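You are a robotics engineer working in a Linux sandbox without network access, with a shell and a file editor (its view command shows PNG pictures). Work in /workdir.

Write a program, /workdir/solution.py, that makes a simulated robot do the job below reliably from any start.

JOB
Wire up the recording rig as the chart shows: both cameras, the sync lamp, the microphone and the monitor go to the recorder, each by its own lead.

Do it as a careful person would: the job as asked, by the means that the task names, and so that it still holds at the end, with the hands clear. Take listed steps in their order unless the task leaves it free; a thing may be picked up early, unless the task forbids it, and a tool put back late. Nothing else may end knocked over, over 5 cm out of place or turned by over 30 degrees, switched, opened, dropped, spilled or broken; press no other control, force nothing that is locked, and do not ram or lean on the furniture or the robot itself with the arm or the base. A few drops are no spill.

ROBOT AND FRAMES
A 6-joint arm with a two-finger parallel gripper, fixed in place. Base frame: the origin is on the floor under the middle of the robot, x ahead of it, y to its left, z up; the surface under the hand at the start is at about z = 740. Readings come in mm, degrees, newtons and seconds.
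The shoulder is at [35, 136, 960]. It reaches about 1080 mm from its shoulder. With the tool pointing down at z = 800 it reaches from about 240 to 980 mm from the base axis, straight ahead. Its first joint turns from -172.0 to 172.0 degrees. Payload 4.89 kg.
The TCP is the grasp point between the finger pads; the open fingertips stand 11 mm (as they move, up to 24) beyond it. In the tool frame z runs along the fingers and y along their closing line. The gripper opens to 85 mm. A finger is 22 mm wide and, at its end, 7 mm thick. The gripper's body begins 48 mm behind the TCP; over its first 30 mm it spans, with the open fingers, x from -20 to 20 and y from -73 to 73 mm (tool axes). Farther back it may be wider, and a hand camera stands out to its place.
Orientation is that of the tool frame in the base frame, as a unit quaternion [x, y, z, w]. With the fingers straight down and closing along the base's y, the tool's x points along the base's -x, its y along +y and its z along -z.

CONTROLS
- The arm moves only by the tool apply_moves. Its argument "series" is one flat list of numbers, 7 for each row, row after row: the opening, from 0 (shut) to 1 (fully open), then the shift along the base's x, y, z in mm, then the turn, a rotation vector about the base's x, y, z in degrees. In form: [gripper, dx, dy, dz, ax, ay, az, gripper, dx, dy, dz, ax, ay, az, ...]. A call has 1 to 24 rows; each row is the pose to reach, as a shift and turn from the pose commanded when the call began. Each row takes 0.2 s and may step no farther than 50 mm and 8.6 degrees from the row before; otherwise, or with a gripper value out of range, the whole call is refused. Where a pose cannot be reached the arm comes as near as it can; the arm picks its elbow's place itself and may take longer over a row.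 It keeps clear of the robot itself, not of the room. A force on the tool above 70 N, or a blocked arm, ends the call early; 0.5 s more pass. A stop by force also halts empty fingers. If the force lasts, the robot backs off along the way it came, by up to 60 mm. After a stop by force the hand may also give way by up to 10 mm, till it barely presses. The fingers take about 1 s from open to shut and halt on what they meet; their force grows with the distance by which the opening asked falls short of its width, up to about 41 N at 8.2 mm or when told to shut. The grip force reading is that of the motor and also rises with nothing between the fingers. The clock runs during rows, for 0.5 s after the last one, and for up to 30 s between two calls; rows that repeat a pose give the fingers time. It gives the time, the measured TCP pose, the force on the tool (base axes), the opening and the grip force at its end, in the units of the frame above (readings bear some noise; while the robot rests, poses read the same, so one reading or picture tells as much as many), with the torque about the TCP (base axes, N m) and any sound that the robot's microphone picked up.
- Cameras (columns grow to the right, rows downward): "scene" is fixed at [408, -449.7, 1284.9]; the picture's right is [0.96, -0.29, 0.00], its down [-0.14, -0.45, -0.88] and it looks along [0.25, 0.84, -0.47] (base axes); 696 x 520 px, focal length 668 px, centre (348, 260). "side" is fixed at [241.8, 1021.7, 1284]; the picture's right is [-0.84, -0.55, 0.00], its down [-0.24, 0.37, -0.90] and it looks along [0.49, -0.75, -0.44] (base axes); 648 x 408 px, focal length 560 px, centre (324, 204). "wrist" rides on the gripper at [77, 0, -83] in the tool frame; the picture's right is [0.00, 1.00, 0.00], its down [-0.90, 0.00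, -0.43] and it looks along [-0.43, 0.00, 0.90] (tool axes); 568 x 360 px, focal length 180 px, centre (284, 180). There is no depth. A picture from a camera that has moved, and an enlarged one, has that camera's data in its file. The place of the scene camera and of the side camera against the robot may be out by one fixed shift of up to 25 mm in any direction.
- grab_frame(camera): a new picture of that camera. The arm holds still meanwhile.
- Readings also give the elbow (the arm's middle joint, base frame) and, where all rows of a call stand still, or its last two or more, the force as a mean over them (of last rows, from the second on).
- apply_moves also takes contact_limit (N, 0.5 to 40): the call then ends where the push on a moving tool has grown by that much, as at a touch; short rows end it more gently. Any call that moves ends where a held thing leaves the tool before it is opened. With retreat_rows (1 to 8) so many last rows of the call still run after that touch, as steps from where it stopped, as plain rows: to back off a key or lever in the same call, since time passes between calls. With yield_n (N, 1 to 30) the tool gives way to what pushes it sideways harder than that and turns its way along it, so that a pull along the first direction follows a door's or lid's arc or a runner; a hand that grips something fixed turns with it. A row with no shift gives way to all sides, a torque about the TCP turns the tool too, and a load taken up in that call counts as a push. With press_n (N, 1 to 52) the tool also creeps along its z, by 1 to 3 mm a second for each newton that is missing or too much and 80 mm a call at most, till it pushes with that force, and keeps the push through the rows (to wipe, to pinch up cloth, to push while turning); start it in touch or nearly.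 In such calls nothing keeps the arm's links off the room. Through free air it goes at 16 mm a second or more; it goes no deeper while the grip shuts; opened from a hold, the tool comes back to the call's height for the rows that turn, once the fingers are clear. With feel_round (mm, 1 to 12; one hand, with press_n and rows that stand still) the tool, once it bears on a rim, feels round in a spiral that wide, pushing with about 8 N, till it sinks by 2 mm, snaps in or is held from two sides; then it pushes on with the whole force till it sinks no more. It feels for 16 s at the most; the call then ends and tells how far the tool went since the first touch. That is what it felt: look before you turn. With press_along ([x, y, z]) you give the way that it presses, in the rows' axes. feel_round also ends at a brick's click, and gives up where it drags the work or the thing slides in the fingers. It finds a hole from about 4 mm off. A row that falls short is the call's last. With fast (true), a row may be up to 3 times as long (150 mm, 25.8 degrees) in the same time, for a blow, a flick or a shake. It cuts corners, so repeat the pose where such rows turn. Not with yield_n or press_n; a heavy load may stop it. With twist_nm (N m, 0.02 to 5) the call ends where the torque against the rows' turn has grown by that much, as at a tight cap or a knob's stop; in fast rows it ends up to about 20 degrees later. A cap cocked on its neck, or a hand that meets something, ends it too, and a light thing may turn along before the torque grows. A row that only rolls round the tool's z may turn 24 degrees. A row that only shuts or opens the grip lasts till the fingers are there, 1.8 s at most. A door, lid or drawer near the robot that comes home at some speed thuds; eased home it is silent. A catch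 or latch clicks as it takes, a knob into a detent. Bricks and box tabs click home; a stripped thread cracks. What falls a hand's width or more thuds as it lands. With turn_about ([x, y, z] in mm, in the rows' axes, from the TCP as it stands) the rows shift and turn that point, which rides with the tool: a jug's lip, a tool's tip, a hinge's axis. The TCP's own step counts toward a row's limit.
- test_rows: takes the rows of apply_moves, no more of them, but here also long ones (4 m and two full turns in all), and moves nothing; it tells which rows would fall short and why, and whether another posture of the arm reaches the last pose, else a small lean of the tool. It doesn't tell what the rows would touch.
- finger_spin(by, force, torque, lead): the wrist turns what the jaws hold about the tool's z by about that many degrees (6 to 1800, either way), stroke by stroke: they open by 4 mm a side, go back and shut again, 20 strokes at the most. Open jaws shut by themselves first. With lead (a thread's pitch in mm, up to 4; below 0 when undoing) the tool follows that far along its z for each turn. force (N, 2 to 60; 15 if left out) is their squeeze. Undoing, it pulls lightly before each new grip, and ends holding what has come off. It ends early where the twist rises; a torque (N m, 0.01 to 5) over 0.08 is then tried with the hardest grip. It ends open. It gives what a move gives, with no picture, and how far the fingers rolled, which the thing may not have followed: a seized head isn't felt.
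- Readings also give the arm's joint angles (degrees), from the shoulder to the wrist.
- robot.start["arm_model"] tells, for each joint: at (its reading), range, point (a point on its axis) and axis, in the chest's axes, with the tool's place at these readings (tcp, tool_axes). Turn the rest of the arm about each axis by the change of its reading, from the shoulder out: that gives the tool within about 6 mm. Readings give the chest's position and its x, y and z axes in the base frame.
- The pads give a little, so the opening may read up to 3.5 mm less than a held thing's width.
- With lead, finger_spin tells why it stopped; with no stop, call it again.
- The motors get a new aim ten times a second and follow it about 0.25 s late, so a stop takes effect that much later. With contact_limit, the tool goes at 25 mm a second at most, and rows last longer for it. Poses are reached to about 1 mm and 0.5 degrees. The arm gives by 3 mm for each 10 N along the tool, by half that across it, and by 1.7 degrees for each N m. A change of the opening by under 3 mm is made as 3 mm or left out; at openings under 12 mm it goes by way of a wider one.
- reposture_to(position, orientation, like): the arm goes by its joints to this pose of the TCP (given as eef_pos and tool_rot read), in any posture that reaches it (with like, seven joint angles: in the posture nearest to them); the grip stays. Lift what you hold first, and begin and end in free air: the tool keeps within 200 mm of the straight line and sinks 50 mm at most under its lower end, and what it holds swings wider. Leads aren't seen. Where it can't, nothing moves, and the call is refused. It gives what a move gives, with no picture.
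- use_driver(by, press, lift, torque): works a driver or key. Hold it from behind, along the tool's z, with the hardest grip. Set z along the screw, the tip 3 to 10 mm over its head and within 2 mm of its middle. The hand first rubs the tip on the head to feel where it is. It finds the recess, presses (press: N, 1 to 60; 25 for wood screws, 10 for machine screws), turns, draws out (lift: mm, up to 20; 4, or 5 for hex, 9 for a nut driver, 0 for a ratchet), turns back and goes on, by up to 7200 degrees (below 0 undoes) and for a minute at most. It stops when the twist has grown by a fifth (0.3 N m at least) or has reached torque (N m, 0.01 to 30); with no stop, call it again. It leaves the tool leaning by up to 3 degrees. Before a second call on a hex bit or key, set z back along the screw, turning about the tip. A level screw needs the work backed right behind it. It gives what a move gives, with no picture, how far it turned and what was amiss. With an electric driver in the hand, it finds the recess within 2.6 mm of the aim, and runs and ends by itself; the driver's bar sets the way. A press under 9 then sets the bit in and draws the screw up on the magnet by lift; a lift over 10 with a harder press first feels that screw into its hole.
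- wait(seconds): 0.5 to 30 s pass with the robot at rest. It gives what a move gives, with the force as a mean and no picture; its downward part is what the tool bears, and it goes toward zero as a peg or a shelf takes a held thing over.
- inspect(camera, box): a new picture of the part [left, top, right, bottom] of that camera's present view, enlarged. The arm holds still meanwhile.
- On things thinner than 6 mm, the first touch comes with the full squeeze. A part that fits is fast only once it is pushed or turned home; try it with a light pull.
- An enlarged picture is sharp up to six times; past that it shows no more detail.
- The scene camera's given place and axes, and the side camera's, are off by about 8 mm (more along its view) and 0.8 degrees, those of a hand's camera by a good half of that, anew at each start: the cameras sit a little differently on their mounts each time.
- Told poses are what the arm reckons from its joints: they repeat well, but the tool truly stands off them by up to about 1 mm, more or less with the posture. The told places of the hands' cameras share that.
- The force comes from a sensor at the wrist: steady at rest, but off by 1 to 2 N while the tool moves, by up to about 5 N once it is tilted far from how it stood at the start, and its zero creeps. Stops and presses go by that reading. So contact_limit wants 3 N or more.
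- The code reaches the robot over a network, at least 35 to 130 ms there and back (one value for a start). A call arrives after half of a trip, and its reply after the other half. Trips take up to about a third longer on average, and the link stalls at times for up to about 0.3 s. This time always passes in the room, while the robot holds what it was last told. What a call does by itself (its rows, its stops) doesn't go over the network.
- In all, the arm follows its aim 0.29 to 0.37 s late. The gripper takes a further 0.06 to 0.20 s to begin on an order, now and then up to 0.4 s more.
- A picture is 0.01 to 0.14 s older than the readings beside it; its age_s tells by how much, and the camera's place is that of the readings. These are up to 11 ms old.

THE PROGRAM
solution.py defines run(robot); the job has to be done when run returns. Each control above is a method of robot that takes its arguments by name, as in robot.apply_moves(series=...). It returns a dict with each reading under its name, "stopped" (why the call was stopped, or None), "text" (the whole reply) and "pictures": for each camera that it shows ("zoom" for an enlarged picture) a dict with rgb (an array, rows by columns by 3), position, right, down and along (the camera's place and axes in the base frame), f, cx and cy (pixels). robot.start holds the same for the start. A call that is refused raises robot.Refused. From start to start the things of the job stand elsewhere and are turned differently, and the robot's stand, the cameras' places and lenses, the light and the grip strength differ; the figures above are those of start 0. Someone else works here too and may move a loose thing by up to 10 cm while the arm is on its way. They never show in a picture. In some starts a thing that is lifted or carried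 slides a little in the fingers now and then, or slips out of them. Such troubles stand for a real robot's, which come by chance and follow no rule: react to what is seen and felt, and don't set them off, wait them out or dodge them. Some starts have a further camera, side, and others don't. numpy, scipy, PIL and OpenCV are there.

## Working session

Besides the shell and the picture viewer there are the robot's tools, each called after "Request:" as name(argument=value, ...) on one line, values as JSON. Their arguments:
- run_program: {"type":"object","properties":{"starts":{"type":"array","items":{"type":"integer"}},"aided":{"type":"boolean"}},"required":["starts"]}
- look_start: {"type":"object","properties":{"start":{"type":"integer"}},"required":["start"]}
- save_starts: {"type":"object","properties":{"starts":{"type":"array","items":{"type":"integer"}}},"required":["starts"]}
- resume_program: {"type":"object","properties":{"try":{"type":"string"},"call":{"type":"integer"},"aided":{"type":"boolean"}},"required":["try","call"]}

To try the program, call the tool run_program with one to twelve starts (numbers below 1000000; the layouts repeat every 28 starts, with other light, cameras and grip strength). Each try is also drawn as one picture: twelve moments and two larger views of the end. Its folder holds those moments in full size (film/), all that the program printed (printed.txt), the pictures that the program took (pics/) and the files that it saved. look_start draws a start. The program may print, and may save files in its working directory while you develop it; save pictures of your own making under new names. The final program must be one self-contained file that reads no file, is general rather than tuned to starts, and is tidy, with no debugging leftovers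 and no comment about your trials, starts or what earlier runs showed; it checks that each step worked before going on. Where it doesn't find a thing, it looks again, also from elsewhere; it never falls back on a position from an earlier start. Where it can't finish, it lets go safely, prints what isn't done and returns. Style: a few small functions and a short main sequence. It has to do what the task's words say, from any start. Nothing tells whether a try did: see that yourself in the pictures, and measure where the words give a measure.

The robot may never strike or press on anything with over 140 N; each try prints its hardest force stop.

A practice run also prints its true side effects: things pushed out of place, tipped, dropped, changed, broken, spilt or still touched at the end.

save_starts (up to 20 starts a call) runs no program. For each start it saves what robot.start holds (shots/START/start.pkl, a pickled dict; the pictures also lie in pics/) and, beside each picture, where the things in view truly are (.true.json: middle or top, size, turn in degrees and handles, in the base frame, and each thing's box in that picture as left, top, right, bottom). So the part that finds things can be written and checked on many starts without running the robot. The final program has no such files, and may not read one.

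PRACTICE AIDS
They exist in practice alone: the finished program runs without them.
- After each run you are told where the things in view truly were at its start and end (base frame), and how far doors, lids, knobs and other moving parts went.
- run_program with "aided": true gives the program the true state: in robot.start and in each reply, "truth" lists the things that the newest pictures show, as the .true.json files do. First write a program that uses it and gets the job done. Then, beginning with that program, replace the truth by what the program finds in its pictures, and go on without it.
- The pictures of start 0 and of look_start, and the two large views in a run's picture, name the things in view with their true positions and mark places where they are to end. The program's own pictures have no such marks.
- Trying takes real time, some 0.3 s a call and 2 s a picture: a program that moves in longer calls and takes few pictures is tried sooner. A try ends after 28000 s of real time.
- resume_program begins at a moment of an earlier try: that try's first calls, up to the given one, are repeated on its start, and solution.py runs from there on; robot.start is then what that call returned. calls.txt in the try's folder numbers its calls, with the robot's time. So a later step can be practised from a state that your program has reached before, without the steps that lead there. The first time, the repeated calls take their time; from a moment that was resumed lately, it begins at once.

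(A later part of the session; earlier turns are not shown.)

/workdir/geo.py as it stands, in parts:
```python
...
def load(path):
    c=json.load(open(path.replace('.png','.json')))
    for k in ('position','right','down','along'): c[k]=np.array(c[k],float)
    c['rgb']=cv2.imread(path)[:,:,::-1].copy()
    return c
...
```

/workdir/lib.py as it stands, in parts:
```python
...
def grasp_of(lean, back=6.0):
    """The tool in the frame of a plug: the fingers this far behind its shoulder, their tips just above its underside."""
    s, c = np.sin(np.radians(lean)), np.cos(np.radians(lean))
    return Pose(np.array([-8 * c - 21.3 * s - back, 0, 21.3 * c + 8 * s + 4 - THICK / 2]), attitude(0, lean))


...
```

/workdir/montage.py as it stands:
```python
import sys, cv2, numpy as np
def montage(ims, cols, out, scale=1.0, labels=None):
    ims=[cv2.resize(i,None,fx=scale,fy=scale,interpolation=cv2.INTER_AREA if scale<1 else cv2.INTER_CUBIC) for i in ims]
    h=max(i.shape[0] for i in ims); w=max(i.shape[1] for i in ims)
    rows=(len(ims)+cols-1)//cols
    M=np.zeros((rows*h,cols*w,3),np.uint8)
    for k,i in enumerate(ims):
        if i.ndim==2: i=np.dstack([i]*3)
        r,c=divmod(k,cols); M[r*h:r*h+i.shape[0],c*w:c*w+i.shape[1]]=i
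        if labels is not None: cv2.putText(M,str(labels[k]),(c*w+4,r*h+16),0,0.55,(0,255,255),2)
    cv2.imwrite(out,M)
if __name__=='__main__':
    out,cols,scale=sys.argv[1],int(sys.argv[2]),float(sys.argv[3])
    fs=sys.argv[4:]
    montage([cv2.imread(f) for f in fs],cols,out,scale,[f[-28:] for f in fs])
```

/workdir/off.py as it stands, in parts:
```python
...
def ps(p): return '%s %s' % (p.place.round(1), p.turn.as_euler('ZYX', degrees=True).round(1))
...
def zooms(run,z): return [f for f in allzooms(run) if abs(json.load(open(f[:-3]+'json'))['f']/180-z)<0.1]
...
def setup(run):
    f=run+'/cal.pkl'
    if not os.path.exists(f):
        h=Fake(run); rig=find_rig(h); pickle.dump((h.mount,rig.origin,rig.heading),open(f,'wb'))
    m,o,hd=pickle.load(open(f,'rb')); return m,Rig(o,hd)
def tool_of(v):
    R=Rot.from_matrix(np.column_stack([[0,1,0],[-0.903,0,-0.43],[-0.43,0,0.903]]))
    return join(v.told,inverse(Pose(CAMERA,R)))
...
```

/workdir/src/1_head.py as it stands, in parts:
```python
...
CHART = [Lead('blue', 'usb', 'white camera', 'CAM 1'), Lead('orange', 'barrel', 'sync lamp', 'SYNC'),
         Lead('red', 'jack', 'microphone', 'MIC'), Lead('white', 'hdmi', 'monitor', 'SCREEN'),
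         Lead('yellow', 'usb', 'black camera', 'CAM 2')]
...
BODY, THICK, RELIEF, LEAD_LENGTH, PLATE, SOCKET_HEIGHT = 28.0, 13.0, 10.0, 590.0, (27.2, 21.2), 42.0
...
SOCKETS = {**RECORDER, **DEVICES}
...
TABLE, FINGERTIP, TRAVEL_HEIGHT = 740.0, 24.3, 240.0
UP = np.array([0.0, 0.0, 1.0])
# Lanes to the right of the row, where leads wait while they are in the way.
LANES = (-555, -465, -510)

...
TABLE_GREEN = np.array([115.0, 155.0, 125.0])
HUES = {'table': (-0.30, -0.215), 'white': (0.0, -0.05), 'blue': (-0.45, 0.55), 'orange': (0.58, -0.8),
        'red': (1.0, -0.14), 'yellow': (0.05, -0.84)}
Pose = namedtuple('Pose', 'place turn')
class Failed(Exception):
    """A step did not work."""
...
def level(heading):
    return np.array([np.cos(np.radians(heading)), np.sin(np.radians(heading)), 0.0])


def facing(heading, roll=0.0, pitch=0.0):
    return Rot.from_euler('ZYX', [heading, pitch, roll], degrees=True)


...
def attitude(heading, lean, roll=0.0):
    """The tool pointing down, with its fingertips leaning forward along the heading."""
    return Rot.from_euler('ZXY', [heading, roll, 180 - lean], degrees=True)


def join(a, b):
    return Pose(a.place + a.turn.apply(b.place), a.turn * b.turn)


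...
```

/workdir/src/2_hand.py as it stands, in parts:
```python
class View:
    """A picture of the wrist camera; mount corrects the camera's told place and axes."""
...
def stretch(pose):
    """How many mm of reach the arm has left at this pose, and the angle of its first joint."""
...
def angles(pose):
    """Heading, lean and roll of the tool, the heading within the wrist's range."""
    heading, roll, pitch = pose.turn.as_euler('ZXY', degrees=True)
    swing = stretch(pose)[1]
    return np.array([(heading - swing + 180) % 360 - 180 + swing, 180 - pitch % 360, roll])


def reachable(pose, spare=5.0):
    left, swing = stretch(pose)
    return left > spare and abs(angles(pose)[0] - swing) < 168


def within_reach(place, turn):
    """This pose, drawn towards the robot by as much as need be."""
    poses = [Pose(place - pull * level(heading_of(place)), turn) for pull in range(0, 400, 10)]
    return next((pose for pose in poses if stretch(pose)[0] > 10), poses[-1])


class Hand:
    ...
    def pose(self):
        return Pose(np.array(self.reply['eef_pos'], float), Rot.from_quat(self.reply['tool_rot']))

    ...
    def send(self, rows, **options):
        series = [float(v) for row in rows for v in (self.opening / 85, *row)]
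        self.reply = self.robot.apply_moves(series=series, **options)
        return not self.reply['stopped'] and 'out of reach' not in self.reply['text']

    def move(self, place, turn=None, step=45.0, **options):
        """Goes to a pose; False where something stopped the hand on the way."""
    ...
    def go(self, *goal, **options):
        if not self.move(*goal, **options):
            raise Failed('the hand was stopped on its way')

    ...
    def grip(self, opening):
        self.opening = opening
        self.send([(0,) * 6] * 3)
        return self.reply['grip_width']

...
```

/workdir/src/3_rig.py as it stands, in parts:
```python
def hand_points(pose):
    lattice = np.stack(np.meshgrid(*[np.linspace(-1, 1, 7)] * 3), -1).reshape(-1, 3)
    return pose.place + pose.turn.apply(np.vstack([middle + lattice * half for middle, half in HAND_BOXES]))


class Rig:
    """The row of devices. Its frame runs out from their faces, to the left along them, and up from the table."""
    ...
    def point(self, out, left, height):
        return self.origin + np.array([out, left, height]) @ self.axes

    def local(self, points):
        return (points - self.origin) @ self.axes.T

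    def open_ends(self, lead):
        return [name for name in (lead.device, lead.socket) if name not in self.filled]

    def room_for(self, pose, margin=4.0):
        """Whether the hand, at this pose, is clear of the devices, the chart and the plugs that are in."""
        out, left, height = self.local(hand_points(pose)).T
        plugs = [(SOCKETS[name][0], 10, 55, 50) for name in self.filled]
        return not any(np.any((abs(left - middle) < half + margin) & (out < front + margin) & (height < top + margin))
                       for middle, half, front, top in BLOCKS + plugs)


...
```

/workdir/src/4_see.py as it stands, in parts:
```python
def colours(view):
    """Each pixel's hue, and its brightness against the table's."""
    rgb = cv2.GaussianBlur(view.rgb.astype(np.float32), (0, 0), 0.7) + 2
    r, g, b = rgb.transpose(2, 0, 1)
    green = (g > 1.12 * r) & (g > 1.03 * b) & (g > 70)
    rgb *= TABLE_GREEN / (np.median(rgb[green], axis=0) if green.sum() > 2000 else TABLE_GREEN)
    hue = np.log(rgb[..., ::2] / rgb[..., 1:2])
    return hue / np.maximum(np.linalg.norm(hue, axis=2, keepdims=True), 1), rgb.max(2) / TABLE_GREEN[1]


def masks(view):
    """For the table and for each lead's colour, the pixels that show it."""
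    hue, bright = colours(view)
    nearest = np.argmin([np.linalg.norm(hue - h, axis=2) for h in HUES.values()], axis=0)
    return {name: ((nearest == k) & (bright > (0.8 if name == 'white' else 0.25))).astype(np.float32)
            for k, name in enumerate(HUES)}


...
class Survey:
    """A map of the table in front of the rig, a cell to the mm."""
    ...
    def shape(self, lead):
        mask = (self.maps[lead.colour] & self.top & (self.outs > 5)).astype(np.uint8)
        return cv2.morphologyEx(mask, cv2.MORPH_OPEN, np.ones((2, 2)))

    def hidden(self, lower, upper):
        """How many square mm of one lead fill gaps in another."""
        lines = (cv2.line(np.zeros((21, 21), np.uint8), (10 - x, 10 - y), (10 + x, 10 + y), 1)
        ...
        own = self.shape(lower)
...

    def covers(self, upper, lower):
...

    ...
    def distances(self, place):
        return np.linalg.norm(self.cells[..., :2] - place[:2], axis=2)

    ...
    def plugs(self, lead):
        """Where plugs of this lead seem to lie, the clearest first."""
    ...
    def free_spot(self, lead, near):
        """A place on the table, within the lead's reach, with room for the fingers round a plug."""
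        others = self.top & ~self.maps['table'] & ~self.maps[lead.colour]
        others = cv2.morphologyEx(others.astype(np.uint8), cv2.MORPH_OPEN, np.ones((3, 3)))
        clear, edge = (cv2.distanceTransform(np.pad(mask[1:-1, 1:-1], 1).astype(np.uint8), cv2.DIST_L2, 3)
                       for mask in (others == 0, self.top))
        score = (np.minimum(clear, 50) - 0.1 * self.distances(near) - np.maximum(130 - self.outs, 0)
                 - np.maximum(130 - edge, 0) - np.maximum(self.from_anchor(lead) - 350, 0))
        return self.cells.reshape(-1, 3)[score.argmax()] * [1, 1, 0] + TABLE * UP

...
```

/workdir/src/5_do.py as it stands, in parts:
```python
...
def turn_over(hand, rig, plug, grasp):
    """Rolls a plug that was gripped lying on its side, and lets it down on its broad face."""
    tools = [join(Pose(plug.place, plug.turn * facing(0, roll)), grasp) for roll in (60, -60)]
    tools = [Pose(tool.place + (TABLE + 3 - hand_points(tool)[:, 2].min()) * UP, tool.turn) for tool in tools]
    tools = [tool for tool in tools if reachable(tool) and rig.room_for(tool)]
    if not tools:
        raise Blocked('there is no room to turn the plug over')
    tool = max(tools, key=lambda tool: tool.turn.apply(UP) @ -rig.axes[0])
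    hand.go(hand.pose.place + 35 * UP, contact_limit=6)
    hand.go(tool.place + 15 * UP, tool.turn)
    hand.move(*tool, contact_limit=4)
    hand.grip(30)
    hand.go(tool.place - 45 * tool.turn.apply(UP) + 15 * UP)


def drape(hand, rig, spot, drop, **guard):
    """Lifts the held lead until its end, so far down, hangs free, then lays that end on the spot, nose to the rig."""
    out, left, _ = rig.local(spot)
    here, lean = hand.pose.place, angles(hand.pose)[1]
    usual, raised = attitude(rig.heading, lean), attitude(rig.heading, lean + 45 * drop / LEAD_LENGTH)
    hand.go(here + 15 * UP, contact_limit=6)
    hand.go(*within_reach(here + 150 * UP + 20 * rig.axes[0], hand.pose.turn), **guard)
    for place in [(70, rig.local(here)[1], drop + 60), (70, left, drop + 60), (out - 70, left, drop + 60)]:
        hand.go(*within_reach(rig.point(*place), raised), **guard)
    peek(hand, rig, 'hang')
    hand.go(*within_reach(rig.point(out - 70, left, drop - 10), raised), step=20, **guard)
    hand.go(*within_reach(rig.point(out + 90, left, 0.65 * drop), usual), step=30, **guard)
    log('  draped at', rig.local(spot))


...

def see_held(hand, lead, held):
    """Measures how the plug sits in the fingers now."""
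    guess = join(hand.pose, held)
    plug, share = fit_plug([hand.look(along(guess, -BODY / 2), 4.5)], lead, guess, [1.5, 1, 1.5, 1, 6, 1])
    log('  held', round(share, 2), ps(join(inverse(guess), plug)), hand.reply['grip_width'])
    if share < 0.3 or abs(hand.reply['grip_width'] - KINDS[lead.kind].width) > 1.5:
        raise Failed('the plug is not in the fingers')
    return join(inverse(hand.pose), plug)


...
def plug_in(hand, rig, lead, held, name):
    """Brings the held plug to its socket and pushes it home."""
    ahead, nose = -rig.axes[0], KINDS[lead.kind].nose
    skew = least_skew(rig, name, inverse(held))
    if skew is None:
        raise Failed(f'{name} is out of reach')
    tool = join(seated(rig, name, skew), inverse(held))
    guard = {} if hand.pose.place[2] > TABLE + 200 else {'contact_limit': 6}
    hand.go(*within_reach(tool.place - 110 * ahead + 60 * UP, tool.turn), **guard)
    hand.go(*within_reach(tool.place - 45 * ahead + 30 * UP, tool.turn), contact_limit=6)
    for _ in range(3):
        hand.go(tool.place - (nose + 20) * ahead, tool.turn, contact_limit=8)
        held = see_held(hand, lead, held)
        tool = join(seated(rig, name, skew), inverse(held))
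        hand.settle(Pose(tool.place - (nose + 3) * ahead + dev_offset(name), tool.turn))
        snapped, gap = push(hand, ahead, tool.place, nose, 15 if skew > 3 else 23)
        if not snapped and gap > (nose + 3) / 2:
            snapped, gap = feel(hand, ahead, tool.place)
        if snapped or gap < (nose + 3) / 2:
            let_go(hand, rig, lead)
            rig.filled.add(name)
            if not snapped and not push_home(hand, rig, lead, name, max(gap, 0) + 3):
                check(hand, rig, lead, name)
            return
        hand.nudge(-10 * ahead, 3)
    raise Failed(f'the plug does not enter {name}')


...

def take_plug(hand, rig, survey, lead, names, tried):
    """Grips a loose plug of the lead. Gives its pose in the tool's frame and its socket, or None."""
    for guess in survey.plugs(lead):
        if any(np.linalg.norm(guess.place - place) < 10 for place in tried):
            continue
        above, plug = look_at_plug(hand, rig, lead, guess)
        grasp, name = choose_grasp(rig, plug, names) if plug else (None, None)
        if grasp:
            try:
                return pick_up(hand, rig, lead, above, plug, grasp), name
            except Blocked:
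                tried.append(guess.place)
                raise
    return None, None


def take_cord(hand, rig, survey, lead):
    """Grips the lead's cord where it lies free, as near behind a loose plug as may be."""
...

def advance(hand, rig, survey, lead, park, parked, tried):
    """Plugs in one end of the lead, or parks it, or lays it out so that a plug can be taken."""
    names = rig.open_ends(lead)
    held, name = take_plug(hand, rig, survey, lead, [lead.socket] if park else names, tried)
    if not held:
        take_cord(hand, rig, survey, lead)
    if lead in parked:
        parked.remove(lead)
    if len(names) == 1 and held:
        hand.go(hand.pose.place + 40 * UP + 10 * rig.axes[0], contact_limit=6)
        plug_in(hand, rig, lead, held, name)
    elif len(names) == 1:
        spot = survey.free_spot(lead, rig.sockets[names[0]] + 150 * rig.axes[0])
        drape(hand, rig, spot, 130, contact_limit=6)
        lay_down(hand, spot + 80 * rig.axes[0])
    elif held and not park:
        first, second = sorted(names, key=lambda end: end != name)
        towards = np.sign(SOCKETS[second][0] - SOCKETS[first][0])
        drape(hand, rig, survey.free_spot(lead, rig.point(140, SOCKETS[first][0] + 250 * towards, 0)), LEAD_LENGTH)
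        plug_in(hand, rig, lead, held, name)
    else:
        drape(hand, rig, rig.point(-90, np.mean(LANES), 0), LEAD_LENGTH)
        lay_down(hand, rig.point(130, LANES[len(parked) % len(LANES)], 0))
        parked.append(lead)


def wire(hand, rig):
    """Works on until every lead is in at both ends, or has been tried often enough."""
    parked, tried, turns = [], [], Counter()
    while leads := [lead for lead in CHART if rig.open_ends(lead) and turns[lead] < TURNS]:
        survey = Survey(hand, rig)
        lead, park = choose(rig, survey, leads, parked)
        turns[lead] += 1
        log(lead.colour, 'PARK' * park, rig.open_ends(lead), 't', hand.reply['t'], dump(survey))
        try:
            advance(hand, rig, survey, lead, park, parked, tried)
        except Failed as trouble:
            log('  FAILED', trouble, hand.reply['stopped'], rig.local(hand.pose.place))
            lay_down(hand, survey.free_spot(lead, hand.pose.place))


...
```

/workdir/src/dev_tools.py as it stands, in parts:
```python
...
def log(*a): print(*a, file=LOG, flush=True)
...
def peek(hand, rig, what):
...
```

View /workdir/runs/015_start1/film.png

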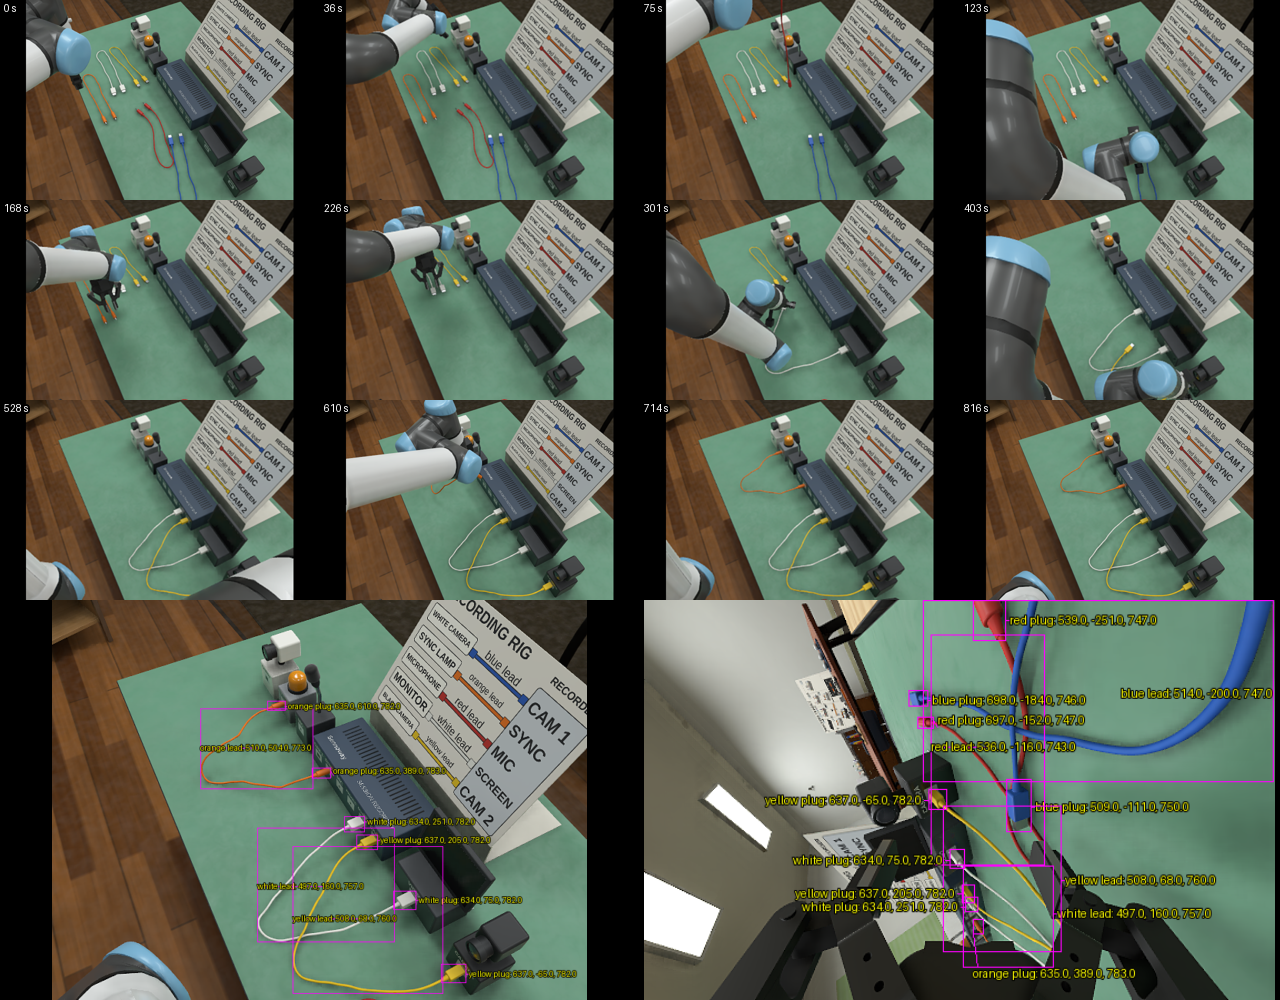

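```bash
cd /workdir && python3 - <<'E'
import cv2,glob
from off import *
r='runs/015_start1'
ims=[cv2.imread(f'{r}/map{k:02d}.png') for k in (0,1,2,3,4,6,8,10)]
montage(ims,2,'v/a.png',0.66,[0,1,2,3,4,6,8,10])
z6=zooms(r,6); z5=zooms(r,5)
montage([cv2.imread(f) for f in (z6[-1],z5[-1])],2,'v/b.png',0.9)
E
```

```text
(no output)
```

View /workdir/v/a.png

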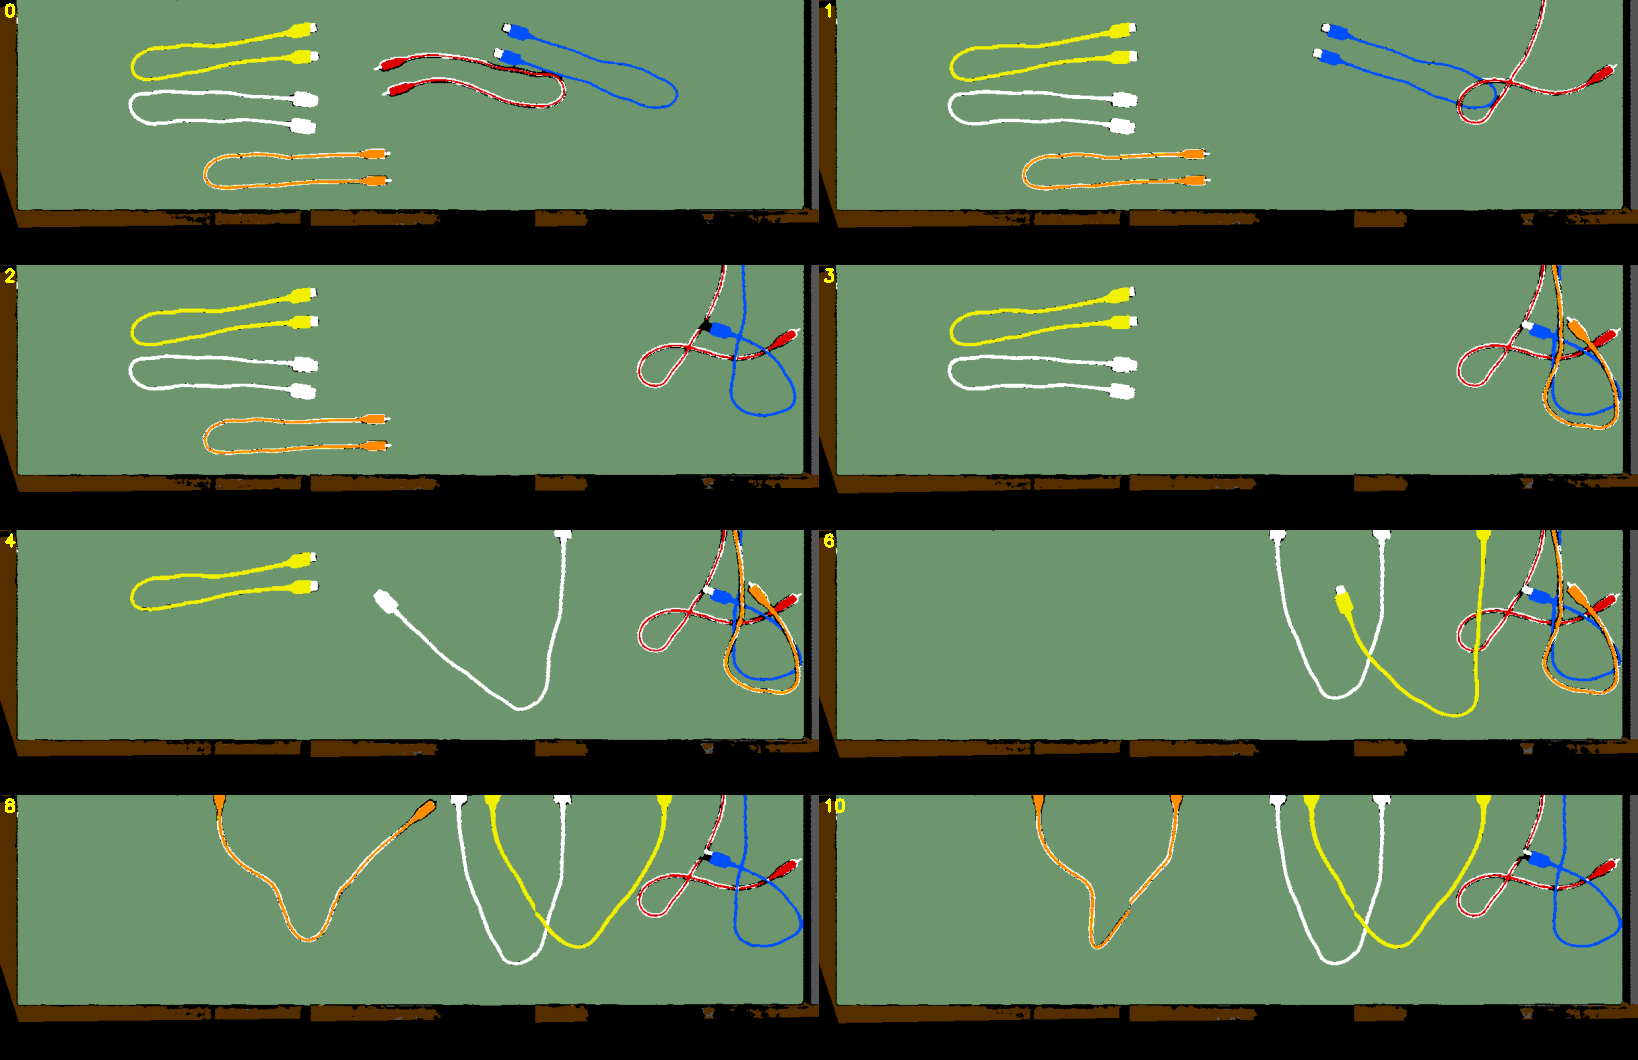

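View /workdir/v/b.png

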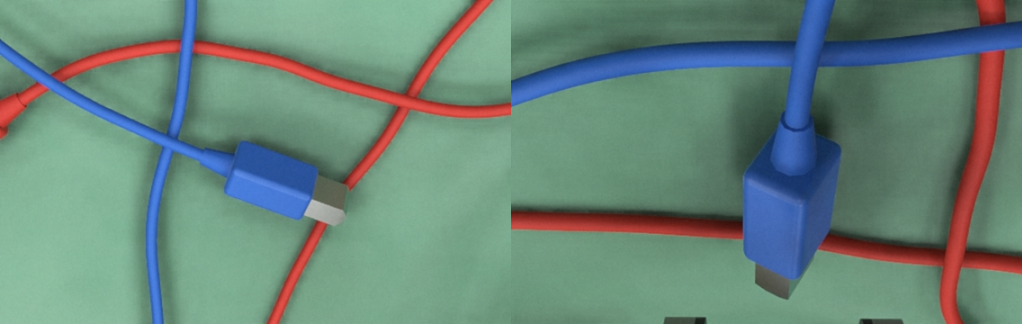

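```bash
cd /workdir
cat arm.py; python3 -c "
import pickle
s=pickle.load(open('/workdir/shots/1/start.pkl','rb')); print(s['arm_model']); print(s.keys())"; tail -12 runs/015_start1/calls.txt; ls runs/015_start1/pics | tail -4
```

```text
CAMERA = np.array([77.0, 0.0, -83.0])
CAMERA_LOOK = np.array([-0.43, 0.0, 0.903])


class Hand:
    def __init__(self, robot):
        self.robot, self.reply, self.opening = robot, robot.start, 85.0
        self.mount = np.zeros(6)
        self.aim = self.place, self.turn

    place = property(lambda self: np.array(self.reply['eef_pos'], float))
    turn = property(lambda self: Rot.from_quat(self.reply['tool_rot']))
    width = property(lambda self: self.reply['grip_width'])
    force = property(lambda self: np.array(self.reply.get('mean force') or self.reply['force'], float))

    def rows(self, place, turn, step, hold):
        shift, spin = place - self.aim[0], (turn * self.aim[1].inv()).as_rotvec(degrees=True)
        n = max(1, int(np.ceil(max(np.linalg.norm(shift) / step, np.linalg.norm(spin) / 8))))
        return [float(v) for k in [*range(1, n + 1)] + [n] * hold
                for v in (self.opening / 85, *(shift * k / n), *(spin * k / n))]

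    def move(self, place=None, turn=None, opening=None, step=45.0, hold=0, **options):
        place = self.aim[0] if place is None else np.array(place, float)
        turn = self.aim[1] if turn is None else turn
        self.opening = self.opening if opening is None else opening
        self.reply = self.robot.apply_moves(series=self.rows(place, turn, step, hold), **options)
        short = np.linalg.norm(self.place - place) > 6 and np.linalg.norm(self.force) < 8
        if 'on the row\'s line' in (self.reply['stopped'] or ''):
            way = place - self.aim[0]
            self.aim = self.aim[0] + way * ((self.place - self.aim[0]) @ way) / max(way @ way, 1e-9), turn
        elif self.reply['stopped'] or 'press_n' in options or 'out of reach' in self.reply['text']:
            self.aim = self.place, self.turn
        else:
            self.aim = place, turn
        if short or options: log(' | '.join(l for l in self.reply['text'].split('\n') if l.split(':')[0] not in ('t', 'eef_pos', 'tool_rot', 'force', 'grip_width', 'joint angles', 'elbow', 'chest position', 'chest axes', 'truth') and 'joints allow' not in l))
        log('move', place.round(1), '->', self.place, 'F', self.reply['force'], 'w', self.width, self.reply['stopped'] or '', 'SNAP' * ('snap' in self.reply['text']))
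        return not self.reply['stopped']

    def settle(self, place, turn):
        self.move(place, turn, hold=1)
        for _ in range(3):
            off = place - self.place
            if np.linalg.norm(off) < 0.45:
                break
            self.move(self.aim[0] + off, turn * self.turn.inv() * self.aim[1], hold=1)
        self.aim = place, turn

    def look(self, target=None, zoom=1.0):
        view = View(self.robot.grab_frame(camera='wrist')['pictures']['wrist'], self.mount)
        if zoom == 1:
            return view
        size = np.array(view.rgb.shape[1::-1])
        half = size / zoom / 2
        middle = np.clip(view.pixel(target), half, size - half)
        box = [float(v) for v in (*(middle - half), *(middle + half))]
        return View(self.robot.inspect(camera='wrist', box=box)['pictures']['zoom'], self.mount)

    def face(self, target, turn, distance):
        self.move(target - turn.apply(CAMERA + distance * CAMERA_LOOK), turn, hold=1)

def log(*a): print(*a, file=LOG, flush=True)
LOG = open('log.txt', 'w')
{'at': [34.59, -6.58, 0.0, 110.96, 104.36, 90.01, 34.66], 'range': [[-170.0, 170.0], [-95.0, 112.0], [0.0, 0.0], [2.0, 164.0], [-66.0, 273.0], [-170.0, 170.0], [-175.0, 175.0]], 'point': [[60.0, 0.0, 0.0], [-18.3, 113.6, 0.0], [-18.3, 113.6, 0.0], [15.9, -21.9, 422.2], [328.5, 193.7, 324.9], [256.4, 298.2, 324.9], [338.7, 355.0, 224.9]], 'axis': [[0.0, 0.0, 1.0], [-0.5677, 0.8232, 0.0], [0.0, 0.0, 0.0], [-0.5677, 0.8232, 0.0], [0.5677, -0.8232, 0.0], [-0.8232, -0.5677, 0.0002], [-0.0001, -0.0003, -1.0]], 'slides': [False, False, False, False, False, False, False], 'tcp': [338.7, 354.9, 82.8], 'tool_axes': [[-1.0, 0.0012, 0.0001], [0.0012, 1.0, -0.0003], [-0.0001, -0.0003, -1.0]]}
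dict_keys(['stopped', 'text', 't', 'eef_pos', 'tool_rot', 'force', 'torque', 'grip_width', 'grasp_force', 'joint angles', 'elbow', 'chest position', 'chest axes', 'pictures', 'arm_model'])
471 797.1 s apply_moves
472 798.4 s apply_moves
473 800.2 s apply_moves
474 801.8 s apply_moves
475 804.2 s apply_moves
476 806.7 s apply_moves
477 810.0 s apply_moves
478 810.9 s apply_moves
479 812.6 s apply_moves
480 813.4 s apply_moves
481 814.9 s apply_moves
482 815.7 s apply_moves
515_zoom.json
515_zoom.png
519_zoom.json
519_zoom.png
```

```bash
cd /workdir && cat > t_j.py <<'E'
from off import *
def joints(pose):
    left,swing=stretch(pose); z=pose.turn.apply(UP); ax=level(swing+90); rad=level(swing)
    link=np.cross(z,ax); link/=np.linalg.norm(link)
    x,y,_=pose.turn.as_matrix().T
    j6=np.degrees(np.arctan2(link@y,-link@x)); j5=np.degrees(np.arccos(z@ax))
    w=pose.place-242*z-[60,0,960]-134*ax-100*link
    r,h=w@rad,w[2]; d=np.hypot(r,h); a,b=425,392
    el=np.degrees(np.arccos(np.clip((d*d-a*a-b*b)/(2*a*b),-1,1)))
    j2=90-np.degrees(np.arctan2(h,r))-np.degrees(np.arctan2(b*np.sin(np.radians(el)),a+b*np.cos(np.radians(el))))
    j4=j2+el+np.degrees(np.arctan2(link[2],link@rad))
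    return np.array([swing,j2,el,j4,j5,j6]),left
if __name__=='__main__':
    s=pickle.load(open('shots/1/start.pkl','rb')); print(joints(Pose(np.array(s['eef_pos']),Rot.from_quat(s['tool_rot']))),s['joint angles'])
    m,rig=setup('runs/015_start1')
    plug=Pose(rig.point(93.6,-455.7,9.8),facing(69))
    for lean in (30,48):
      for roll in (0,20,40,60,-60):
        t=join(Pose(plug.place,plug.turn*facing(0,roll)),grasp_of(lean)); print(lean,roll,joints(t),angles(t),rig.room_for(t))
    v=View(geo.load('runs/015_start1/pics/519_zoom.png'),m); print(angles(tool_of(v)))
E
python3 t_j.py
```

```text
(array([ 34.6,  -6.6, 111. , 104.4,  90. ,  34.7]), np.float64(353.22764888070645)) [34.6, -6.6, 0.0, 111.0, 104.4, 90.0, 34.7]
30 0 (array([ -46.2,   27.8,  120.2,  134.2,   63.1, -118.6]), np.float64(408.87310406292573)) [69. 30.  0.] True
30 20 (array([ -42.9,   34.3,  104.9,  109.6,   69.3, -112. ]), np.float64(318.30456125954964)) [69. 30. 20.] True
30 40 (array([ -40.7,   44.2,   88.7,   86.7,   73.5, -105.6]), np.float64(232.4289605312489)) [69. 30. 40.] True
30 60 (array([-39.3,  56. ,  72.4,  64.9,  76.1, -99.3]), np.float64(157.29927968462346)) [69. 30. 60.] True
30 -60 (array([ -61.8,   59.5,  143.9,  232.5,   29.7, -131.2]), np.float64(561.6778812464136)) [ 69.  30. -60.] True
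48 0 (array([ -52.4,   33. ,  116.3,  119.2,   50.6, -132.4]), np.float64(384.93575018625353)) [69. 48.  0.] True
48 20 (array([ -49.2,   38.2,  103.9,  100.7,   56.9, -122.1]), np.float64(312.5297523763318)) [69. 48. 20.] True
48 40 (array([ -46.9,   46.1,   90.8,   82.7,   61.3, -112.4]), np.float64(242.87898589471968)) [69. 48. 40.] True
48 60 (array([ -45.4,   55.4,   77.9,   65.1,   64.1, -103.3]), np.float64(181.2948902264826)) [69. 48. 60.] True
48 -60 (array([ -64.8,   45.6,  139.5,  169.1,   20.4, -173.7]), np.float64(532.3372852235716)) [ 69.  48. -60.] True
[71.1 30.1  0.2]
```

```bash
cd /workdir && cat > t_w.py <<'E'
from off import *
ims=[]
for r in ['015_start1','011_start16','011_start4','014_start25','014_start0']:
    m,rig=setup('runs/'+r)
    fs=zooms('runs/'+r,1.8)[:3]
    best=None
    for f in fs:
        v=View(geo.load(f),m); k=masks(v)
        if best is None or k['orange'][:200].sum()*0+ (k['yellow'].sum())>best[0]: best=(k['yellow'].sum(),v,k)
    _,v,k=best
    rgb = cv2.GaussianBlur(v.rgb.astype(np.float32), (0, 0), 0.7) + 2
    t=np.median(rgb[k['table']>0],0); rgb*=TABLE_GREEN/t
    mn=rgb.min(2)/155
    im=np.zeros((*mn.shape,3),np.uint8)
    w=k['white']>0
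    im[w&(mn<0.8)]=(255,0,0); im[w&(mn>=0.8)&(mn<0.9)]=(0,255,0); im[w&(mn>=0.9)&(mn<1.0)]=(0,0,255); im[w&(mn>=1.0)]=255
    ims+=[v.rgb[:,:,::-1],im]; print(r,t)
montage(ims,4,'v/a.png',0.7)
E
python3 t_w.py
```

```text
015_start1 [136.8 186.7 157.6]
011_start16 [141.3 181.7 143.6]
011_start4 [113.4 159.6 135.4]
014_start25 [126.5 166.3 136.5]
014_start0 [109.2 146.7 111.8]
```

View /workdir/v/a.png

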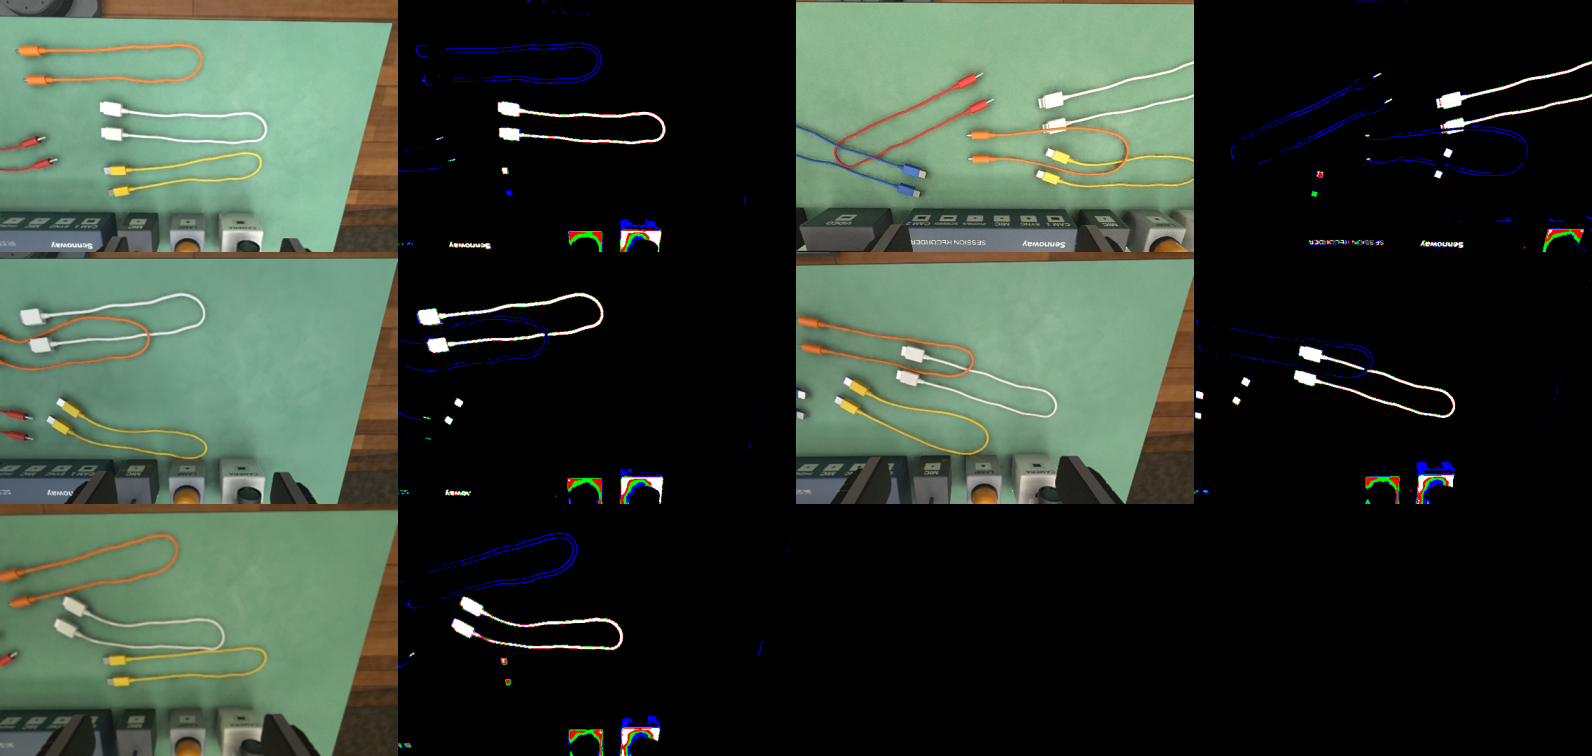

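```bash
cd /workdir && cat > ed.py <<'E'
def sub(f,a,b):
    f='/workdir/src/'+f; s=open(f).read(); assert s.count(a)==1,(f,s.count(a),a); open(f,'w').write(s.replace(a,b))
def between(f,a,b,new):
    f='/workdir/src/'+f; s=open(f).read(); i=s.index(a); j=s.index(b,i+1) if b else len(s); open(f,'w').write(s[:i]+new+s[j:])
E
python3 - <<'E'
from ed import *
f='4_see.py'
sub(f,'''"""Each pixel's hue, and its brightness against the table's."""''','''"""Each pixel's hue, and its red, green and blue against the table's green."""''')
sub(f,'rgb.max(2) / TABLE_GREEN[1]','rgb / TABLE_GREEN[1]')
sub(f,'''    hue, bright = colours(view)
    nearest =''','''    hue, rgb = colours(view)
    nearest =''')
sub(f,"(bright > (0.8 if name == 'white' else 0.25))","(rgb.min(2) > 0.8 if name == 'white' else rgb.max(2) > 0.25)")
sub(f,'''    hue, bright = colours(view)
    own = np.linalg.norm(hue - HUES[colour], axis=2)''','''    hue, rgb = colours(view)
    own, bright = np.linalg.norm(hue - HUES[colour], axis=2), rgb.max(2)''')
sub(f,'''        others = self.top & ~self.maps['table'] & ~self.maps[lead.colour]
        others = cv2.morphologyEx(others.astype(np.uint8), cv2.MORPH_OPEN, np.ones((3, 3)))
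''','''        others = np.max([self.shape(other) for other in CHART if other != lead], 0)
''')
sub(f,'''(np.minimum(clear, 50) - 0.1 * self.distances(near) - np.maximum(130 - self.outs, 0)
                 - np.maximum(130 - edge, 0)''','''(np.minimum(clear, 50) - 0.15 * self.distances(near) - np.maximum(150 - self.outs, 0)
                 - np.maximum(110 - edge, 0)''')
f='1_head.py'
sub(f,'590.0','530.0')
sub(f,'LANES = (-555, -465, -510)','LANES = (-560, -475, -520)')
f='2_hand.py'
between(f,'def reachable(','def within_reach','''def reachable(pose, spare=5.0):
    left, swing = stretch(pose)
    x, y, fingers = pose.turn.as_matrix().T
    link = np.cross(fingers, level(swing + 90))
    return spare < left < 520 and abs(np.degrees(np.arctan2(link @ y, -link @ x))) < 170


''')
between(f,'    def move(','    def go(','''    def move(self, place, turn=None, step=45.0, gently=False, **options):
        """Goes to a pose, gently so as not to swing a hanging lead; False where something stopped the hand."""
        while True:
            start = self.pose
            goal = Pose(np.array(place, float), start.turn if turn is None else turn)
            shift, spin = goal.place - start.place, angles(goal) - angles(start)
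            n = int(max(np.linalg.norm(shift) / step, np.linalg.norm(spin) / 7)) + 1
            shares = np.arange(1, n + 1) / n
            if gently:
                n = max(int(1.5 * n) + 1, 14)
                shares = (1 - np.cos(np.pi * np.arange(1, n + 1) / n)) / 2
            rows = [(*shift * k, *(attitude(*angles(start) + spin * k) * start.turn.inv()).as_rotvec(degrees=True))
                    for k in shares[:22]]
            if not self.send(rows + 2 * rows[-1:], **options):
                return False
            if n <= 22:
                return True

''')
sub(f,'''            raise Failed('the hand was stopped on its way')''','''            log('  STOP', ps(Pose(goal[0], goal[-1] if len(goal) > 1 else self.pose.turn)), self.reply['text'].replace('\\n', ' | ')[:700])
            raise Failed('the hand was stopped on its way')''')
f='5_do.py'
sub(f,'''    tool = max(tools, key=lambda tool: tool.turn.apply(UP) @ -rig.axes[0])
''','''    tool = min(tools, key=lambda tool: abs(stretch(tool)[0] - 250))
''')
between(f,'def drape(','def see_held(','''def drape(hand, rig, spot, heading, drop, **guard):
    """Lifts the held lead until its end, so far down, hangs free, and trails it from the spot along the heading."""
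    here, way = hand.pose.place, level(rig.heading + heading)
    raised = attitude(rig.heading + heading, angles(hand.pose)[1] + 20)
    start = spot + min(drop / 3, 70) * way + drop * UP
    hand.go(here + 15 * UP, contact_limit=6)
    hand.go(*within_reach(here + 150 * UP + 20 * rig.axes[0], hand.pose.turn), **guard)
    hand.go(*within_reach(rig.point(150, rig.local(here)[1], drop + 80), raised), gently=True, **guard)
    hand.go(*within_reach(start + 80 * UP, raised), gently=True, **guard)
    peek(hand, rig, 'hang')
    peek(hand, rig, 'hang')
    hand.go(*within_reach(start, raised), step=20, **guard)
    hand.go(*within_reach(start + drop / 4 * (way - 0.7 * UP), raised), step=25, **guard)
    log('  draped at', rig.local(spot), rig.local(hand.pose.place))


def lay_down(hand, spot, turn=None):
    """Lets go of whatever the fingers hold, on the table at this spot if its cord reaches that far."""
    here, turn = hand.pose.place, hand.pose.turn if turn is None else turn
    if hand.opening == 0 and hand.reply['grip_width'] > 1 and here[2] > TABLE + 40:
        hand.move(*within_reach(np.append(spot[:2], TABLE + 70), turn), **guarded(hand))
        hand.move(hand.pose.place - (hand_points(hand.pose)[:, 2].min() - TABLE - 3) * UP, contact_limit=4)
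    hand.grip(min(hand.reply['grip_width'] + 10, 85))
    hand.move(*within_reach(hand.pose.place + 50 * UP, hand.pose.turn))


def guarded(hand):
    """Low down, the hand goes slowly and stops at a touch or a tug."""
    return {} if hand.pose.place[2] > TABLE + 250 else {'contact_limit': 6}


''')
sub(f,'''    guard = {} if hand.pose.place[2] > TABLE + 200 else {'contact_limit': 6}
    hand.go(*within_reach(tool.place - 110 * ahead + 60 * UP, tool.turn), **guard)
''','''    hand.go(*within_reach(tool.place - 110 * ahead + 60 * UP, tool.turn), **guarded(hand))
''')
sub(f,'''def take_plug(hand, rig, survey, lead, names, tried):''','''def take_plug(hand, rig, lead, guesses, names, tried):''')
sub(f,'''    for guess in survey.plugs(lead):
        if any(''','''    for guess in guesses:
        if any(''')
between(f,'def advance(','def wire(','''def put_aside(hand, rig, lane):
    """Lays the held lead out straight along a lane. Gives the pose in which the held end is left."""
    usual = attitude(rig.heading, angles(hand.pose)[1])
    drape(hand, rig, rig.point(240, lane, 0), 0, LEAD_LENGTH)
    lay_down(hand, rig.point(-260, lane, 0), usual)
    return Pose(np.append(hand.pose.place[:2], TABLE + THICK / 2) + 25 * level(rig.heading), facing(rig.heading))


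def advance(hand, rig, survey, lead, park, parked, tried):
    """Plugs in one end of the lead, or parks it, or lays it out so that a plug can be taken."""
    names = sorted(rig.open_ends(lead), key=SOCKETS.get, reverse=True)
    guesses = ([parked[lead]] if lead in parked else []) + survey.plugs(lead)
    held, name = take_plug(hand, rig, lead, guesses, [lead.socket] if park else names, tried)
    if not held:
        take_cord(hand, rig, survey, lead)
    parked.pop(lead, None)
    if len(names) == 1 and held:
        hand.go(hand.pose.place + 40 * UP + 10 * rig.axes[0], contact_limit=6)
        plug_in(hand, rig, lead, held, name)
    elif len(names) == 1:
        spot = survey.free_spot(lead, rig.sockets[names[0]] + 170 * rig.axes[0])
        heading = 90 * np.sign(rig.axes[1] @ (sum(rig.sockets[end] for end in (lead.device, lead.socket)) - 2 * rig.sockets[names[0]]))
        drape(hand, rig, spot, heading, 130, contact_limit=6)
        lay_down(hand, spot + 100 * level(rig.heading + heading))
    elif held and not park:
        drape(hand, rig, survey.free_spot(lead, rig.point(190, SOCKETS[name][0] - 310, 0)), 90, LEAD_LENGTH)
        plug_in(hand, rig, lead, held, name)
    else:
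        parked[lead] = put_aside(hand, rig, LANES[len(parked) % len(LANES)])


''')
sub(f,"parked, tried, turns = [], [], Counter()","parked, tried, turns = {}, [], Counter()")
E
cat > t_lay.py <<'E'
from off import *
import sys
class FH:
    def __init__(s,vs,rig): s.vs=vs; s.rig=rig; s.pose=Pose(rig.point(0,-100,0),None)
    def travel(s,*a): pass
    def look(s,t,z): return min(s.vs,key=lambda v:np.linalg.norm((v.place-t)[:2]))
def survey(r,k=0):
    m,rig=setup('runs/'+r); vs=[View(geo.load(f),m) for f in zooms('runs/'+r,1.8)[3*k:3*k+3]]
    return Survey(FH(vs,rig),rig),rig
COL = {'table': (110, 150, 110), 'white': (255, 255, 255), 'blue': (255, 80, 0), 'orange': (0, 140, 255), 'red': (0, 0, 220), 'yellow': (0, 240, 240)}
def pic(s):
    im = np.zeros((*s.top.shape, 3), np.uint8)
    for n, m in s.maps.items(): im[m] = COL[n]
    im[~s.top] //= 3
    return im[:,::-1].copy()
if __name__=='__main__':
    ims=[]
    for r in sys.argv[1:]:
        s,rig=survey(r); ims.append(pic(s)[:350,150:1100])
        print(r,{a.colour[0] + '/' + b.colour[0]: s.hidden(b, a) for a in CHART for b in CHART if a != b and s.hidden(b, a)},[(a.colour,b.colour) for a in CHART for b in CHART if a!=b and s.covers(a,b)])
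    montage(ims,2,'v/a.png',0.85,sys.argv[1:])
E
sh mk.sh none; python3 t_lay.py 015_start1 011_start16 011_start4 014_start25 014_start0; python3 - <<'E'
import sys; sys.path.insert(0,'/workdir')
from off import *
R=pickle.load(open('rigs.pkl','rb'))
for s in (0,8,11,16,22,23,24):
    rig=Rig(np.array(R[s][1]),0)
    print(s,rig.origin,'lane end',[round(stretch(Pose(rig.point(-260,l,27),attitude(0,30)))[0]) for l in LANES],
      'park top',[round(stretch(Pose(rig.point(170,l,610),attitude(0,50)))[0]) for l in LANES],
      'lay top',[round(stretch(Pose(rig.point(190,l+70,610),attitude(90,50)))[0]) for l in (-400,-100,75)],
      'lift top',[round(stretch(Pose(rig.point(150,l,610),attitude(90,50)))[0]) for l in (-560,0,250)])
E
```

```text
015_start1 {'w/b': 1, 'w/o': 3, 'w/y': 10, 'y/w': 5} []
011_start16 {'b/r': 25, 'o/w': 89, 'o/y': 425, 'w/o': 1, 'w/y': 3, 'y/o': 68} [('blue', 'red'), ('orange', 'white'), ('orange', 'yellow')]
011_start4 {'o/w': 122, 'w/o': 17, 'w/y': 1} [('orange', 'white')]
014_start25 {'o/w': 119, 'w/o': 5, 'w/y': 2} [('orange', 'white')]
014_start0 {'w/y': 13} [('white', 'yellow')]
0 [786. 336. 740.] lane end [21, 38, 30] park top [229, 253, 242] lay top [59, 118, 98] lift top [-52, 93, 36]
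8 [802. 260. 740.] lane end [-16, 8, -4] park top [193, 225, 209] lay top [25, 102, 103] lift top [-98, 80, 53]
11 [638. 432. 740.] lane end [188, 198, 194] park top [304, 323, 314] lay top [152, 201, 150] lift top [62, 175, 74]
16 [670. 502. 740.] lane end [164, 166, 166] park top [314, 321, 319] lay top [158, 171, 98] lift top [75, 139, 16]
22 [826. 302. 740.] lane end [-27, -7, -17] park top [197, 224, 211] lay top [26, 91, 80] lift top [-90, 66, 22]
23 [818. 282. 740.] lane end [-24, -3, -14] park top [194, 223, 209] lay top [24, 94, 89] lift top [-96, 71, 35]
24 [674. 220. 740.] lane end [91, 122, 107] park top [219, 257, 238] lay top [71, 160, 184] lift top [-57, 148, 146]
```

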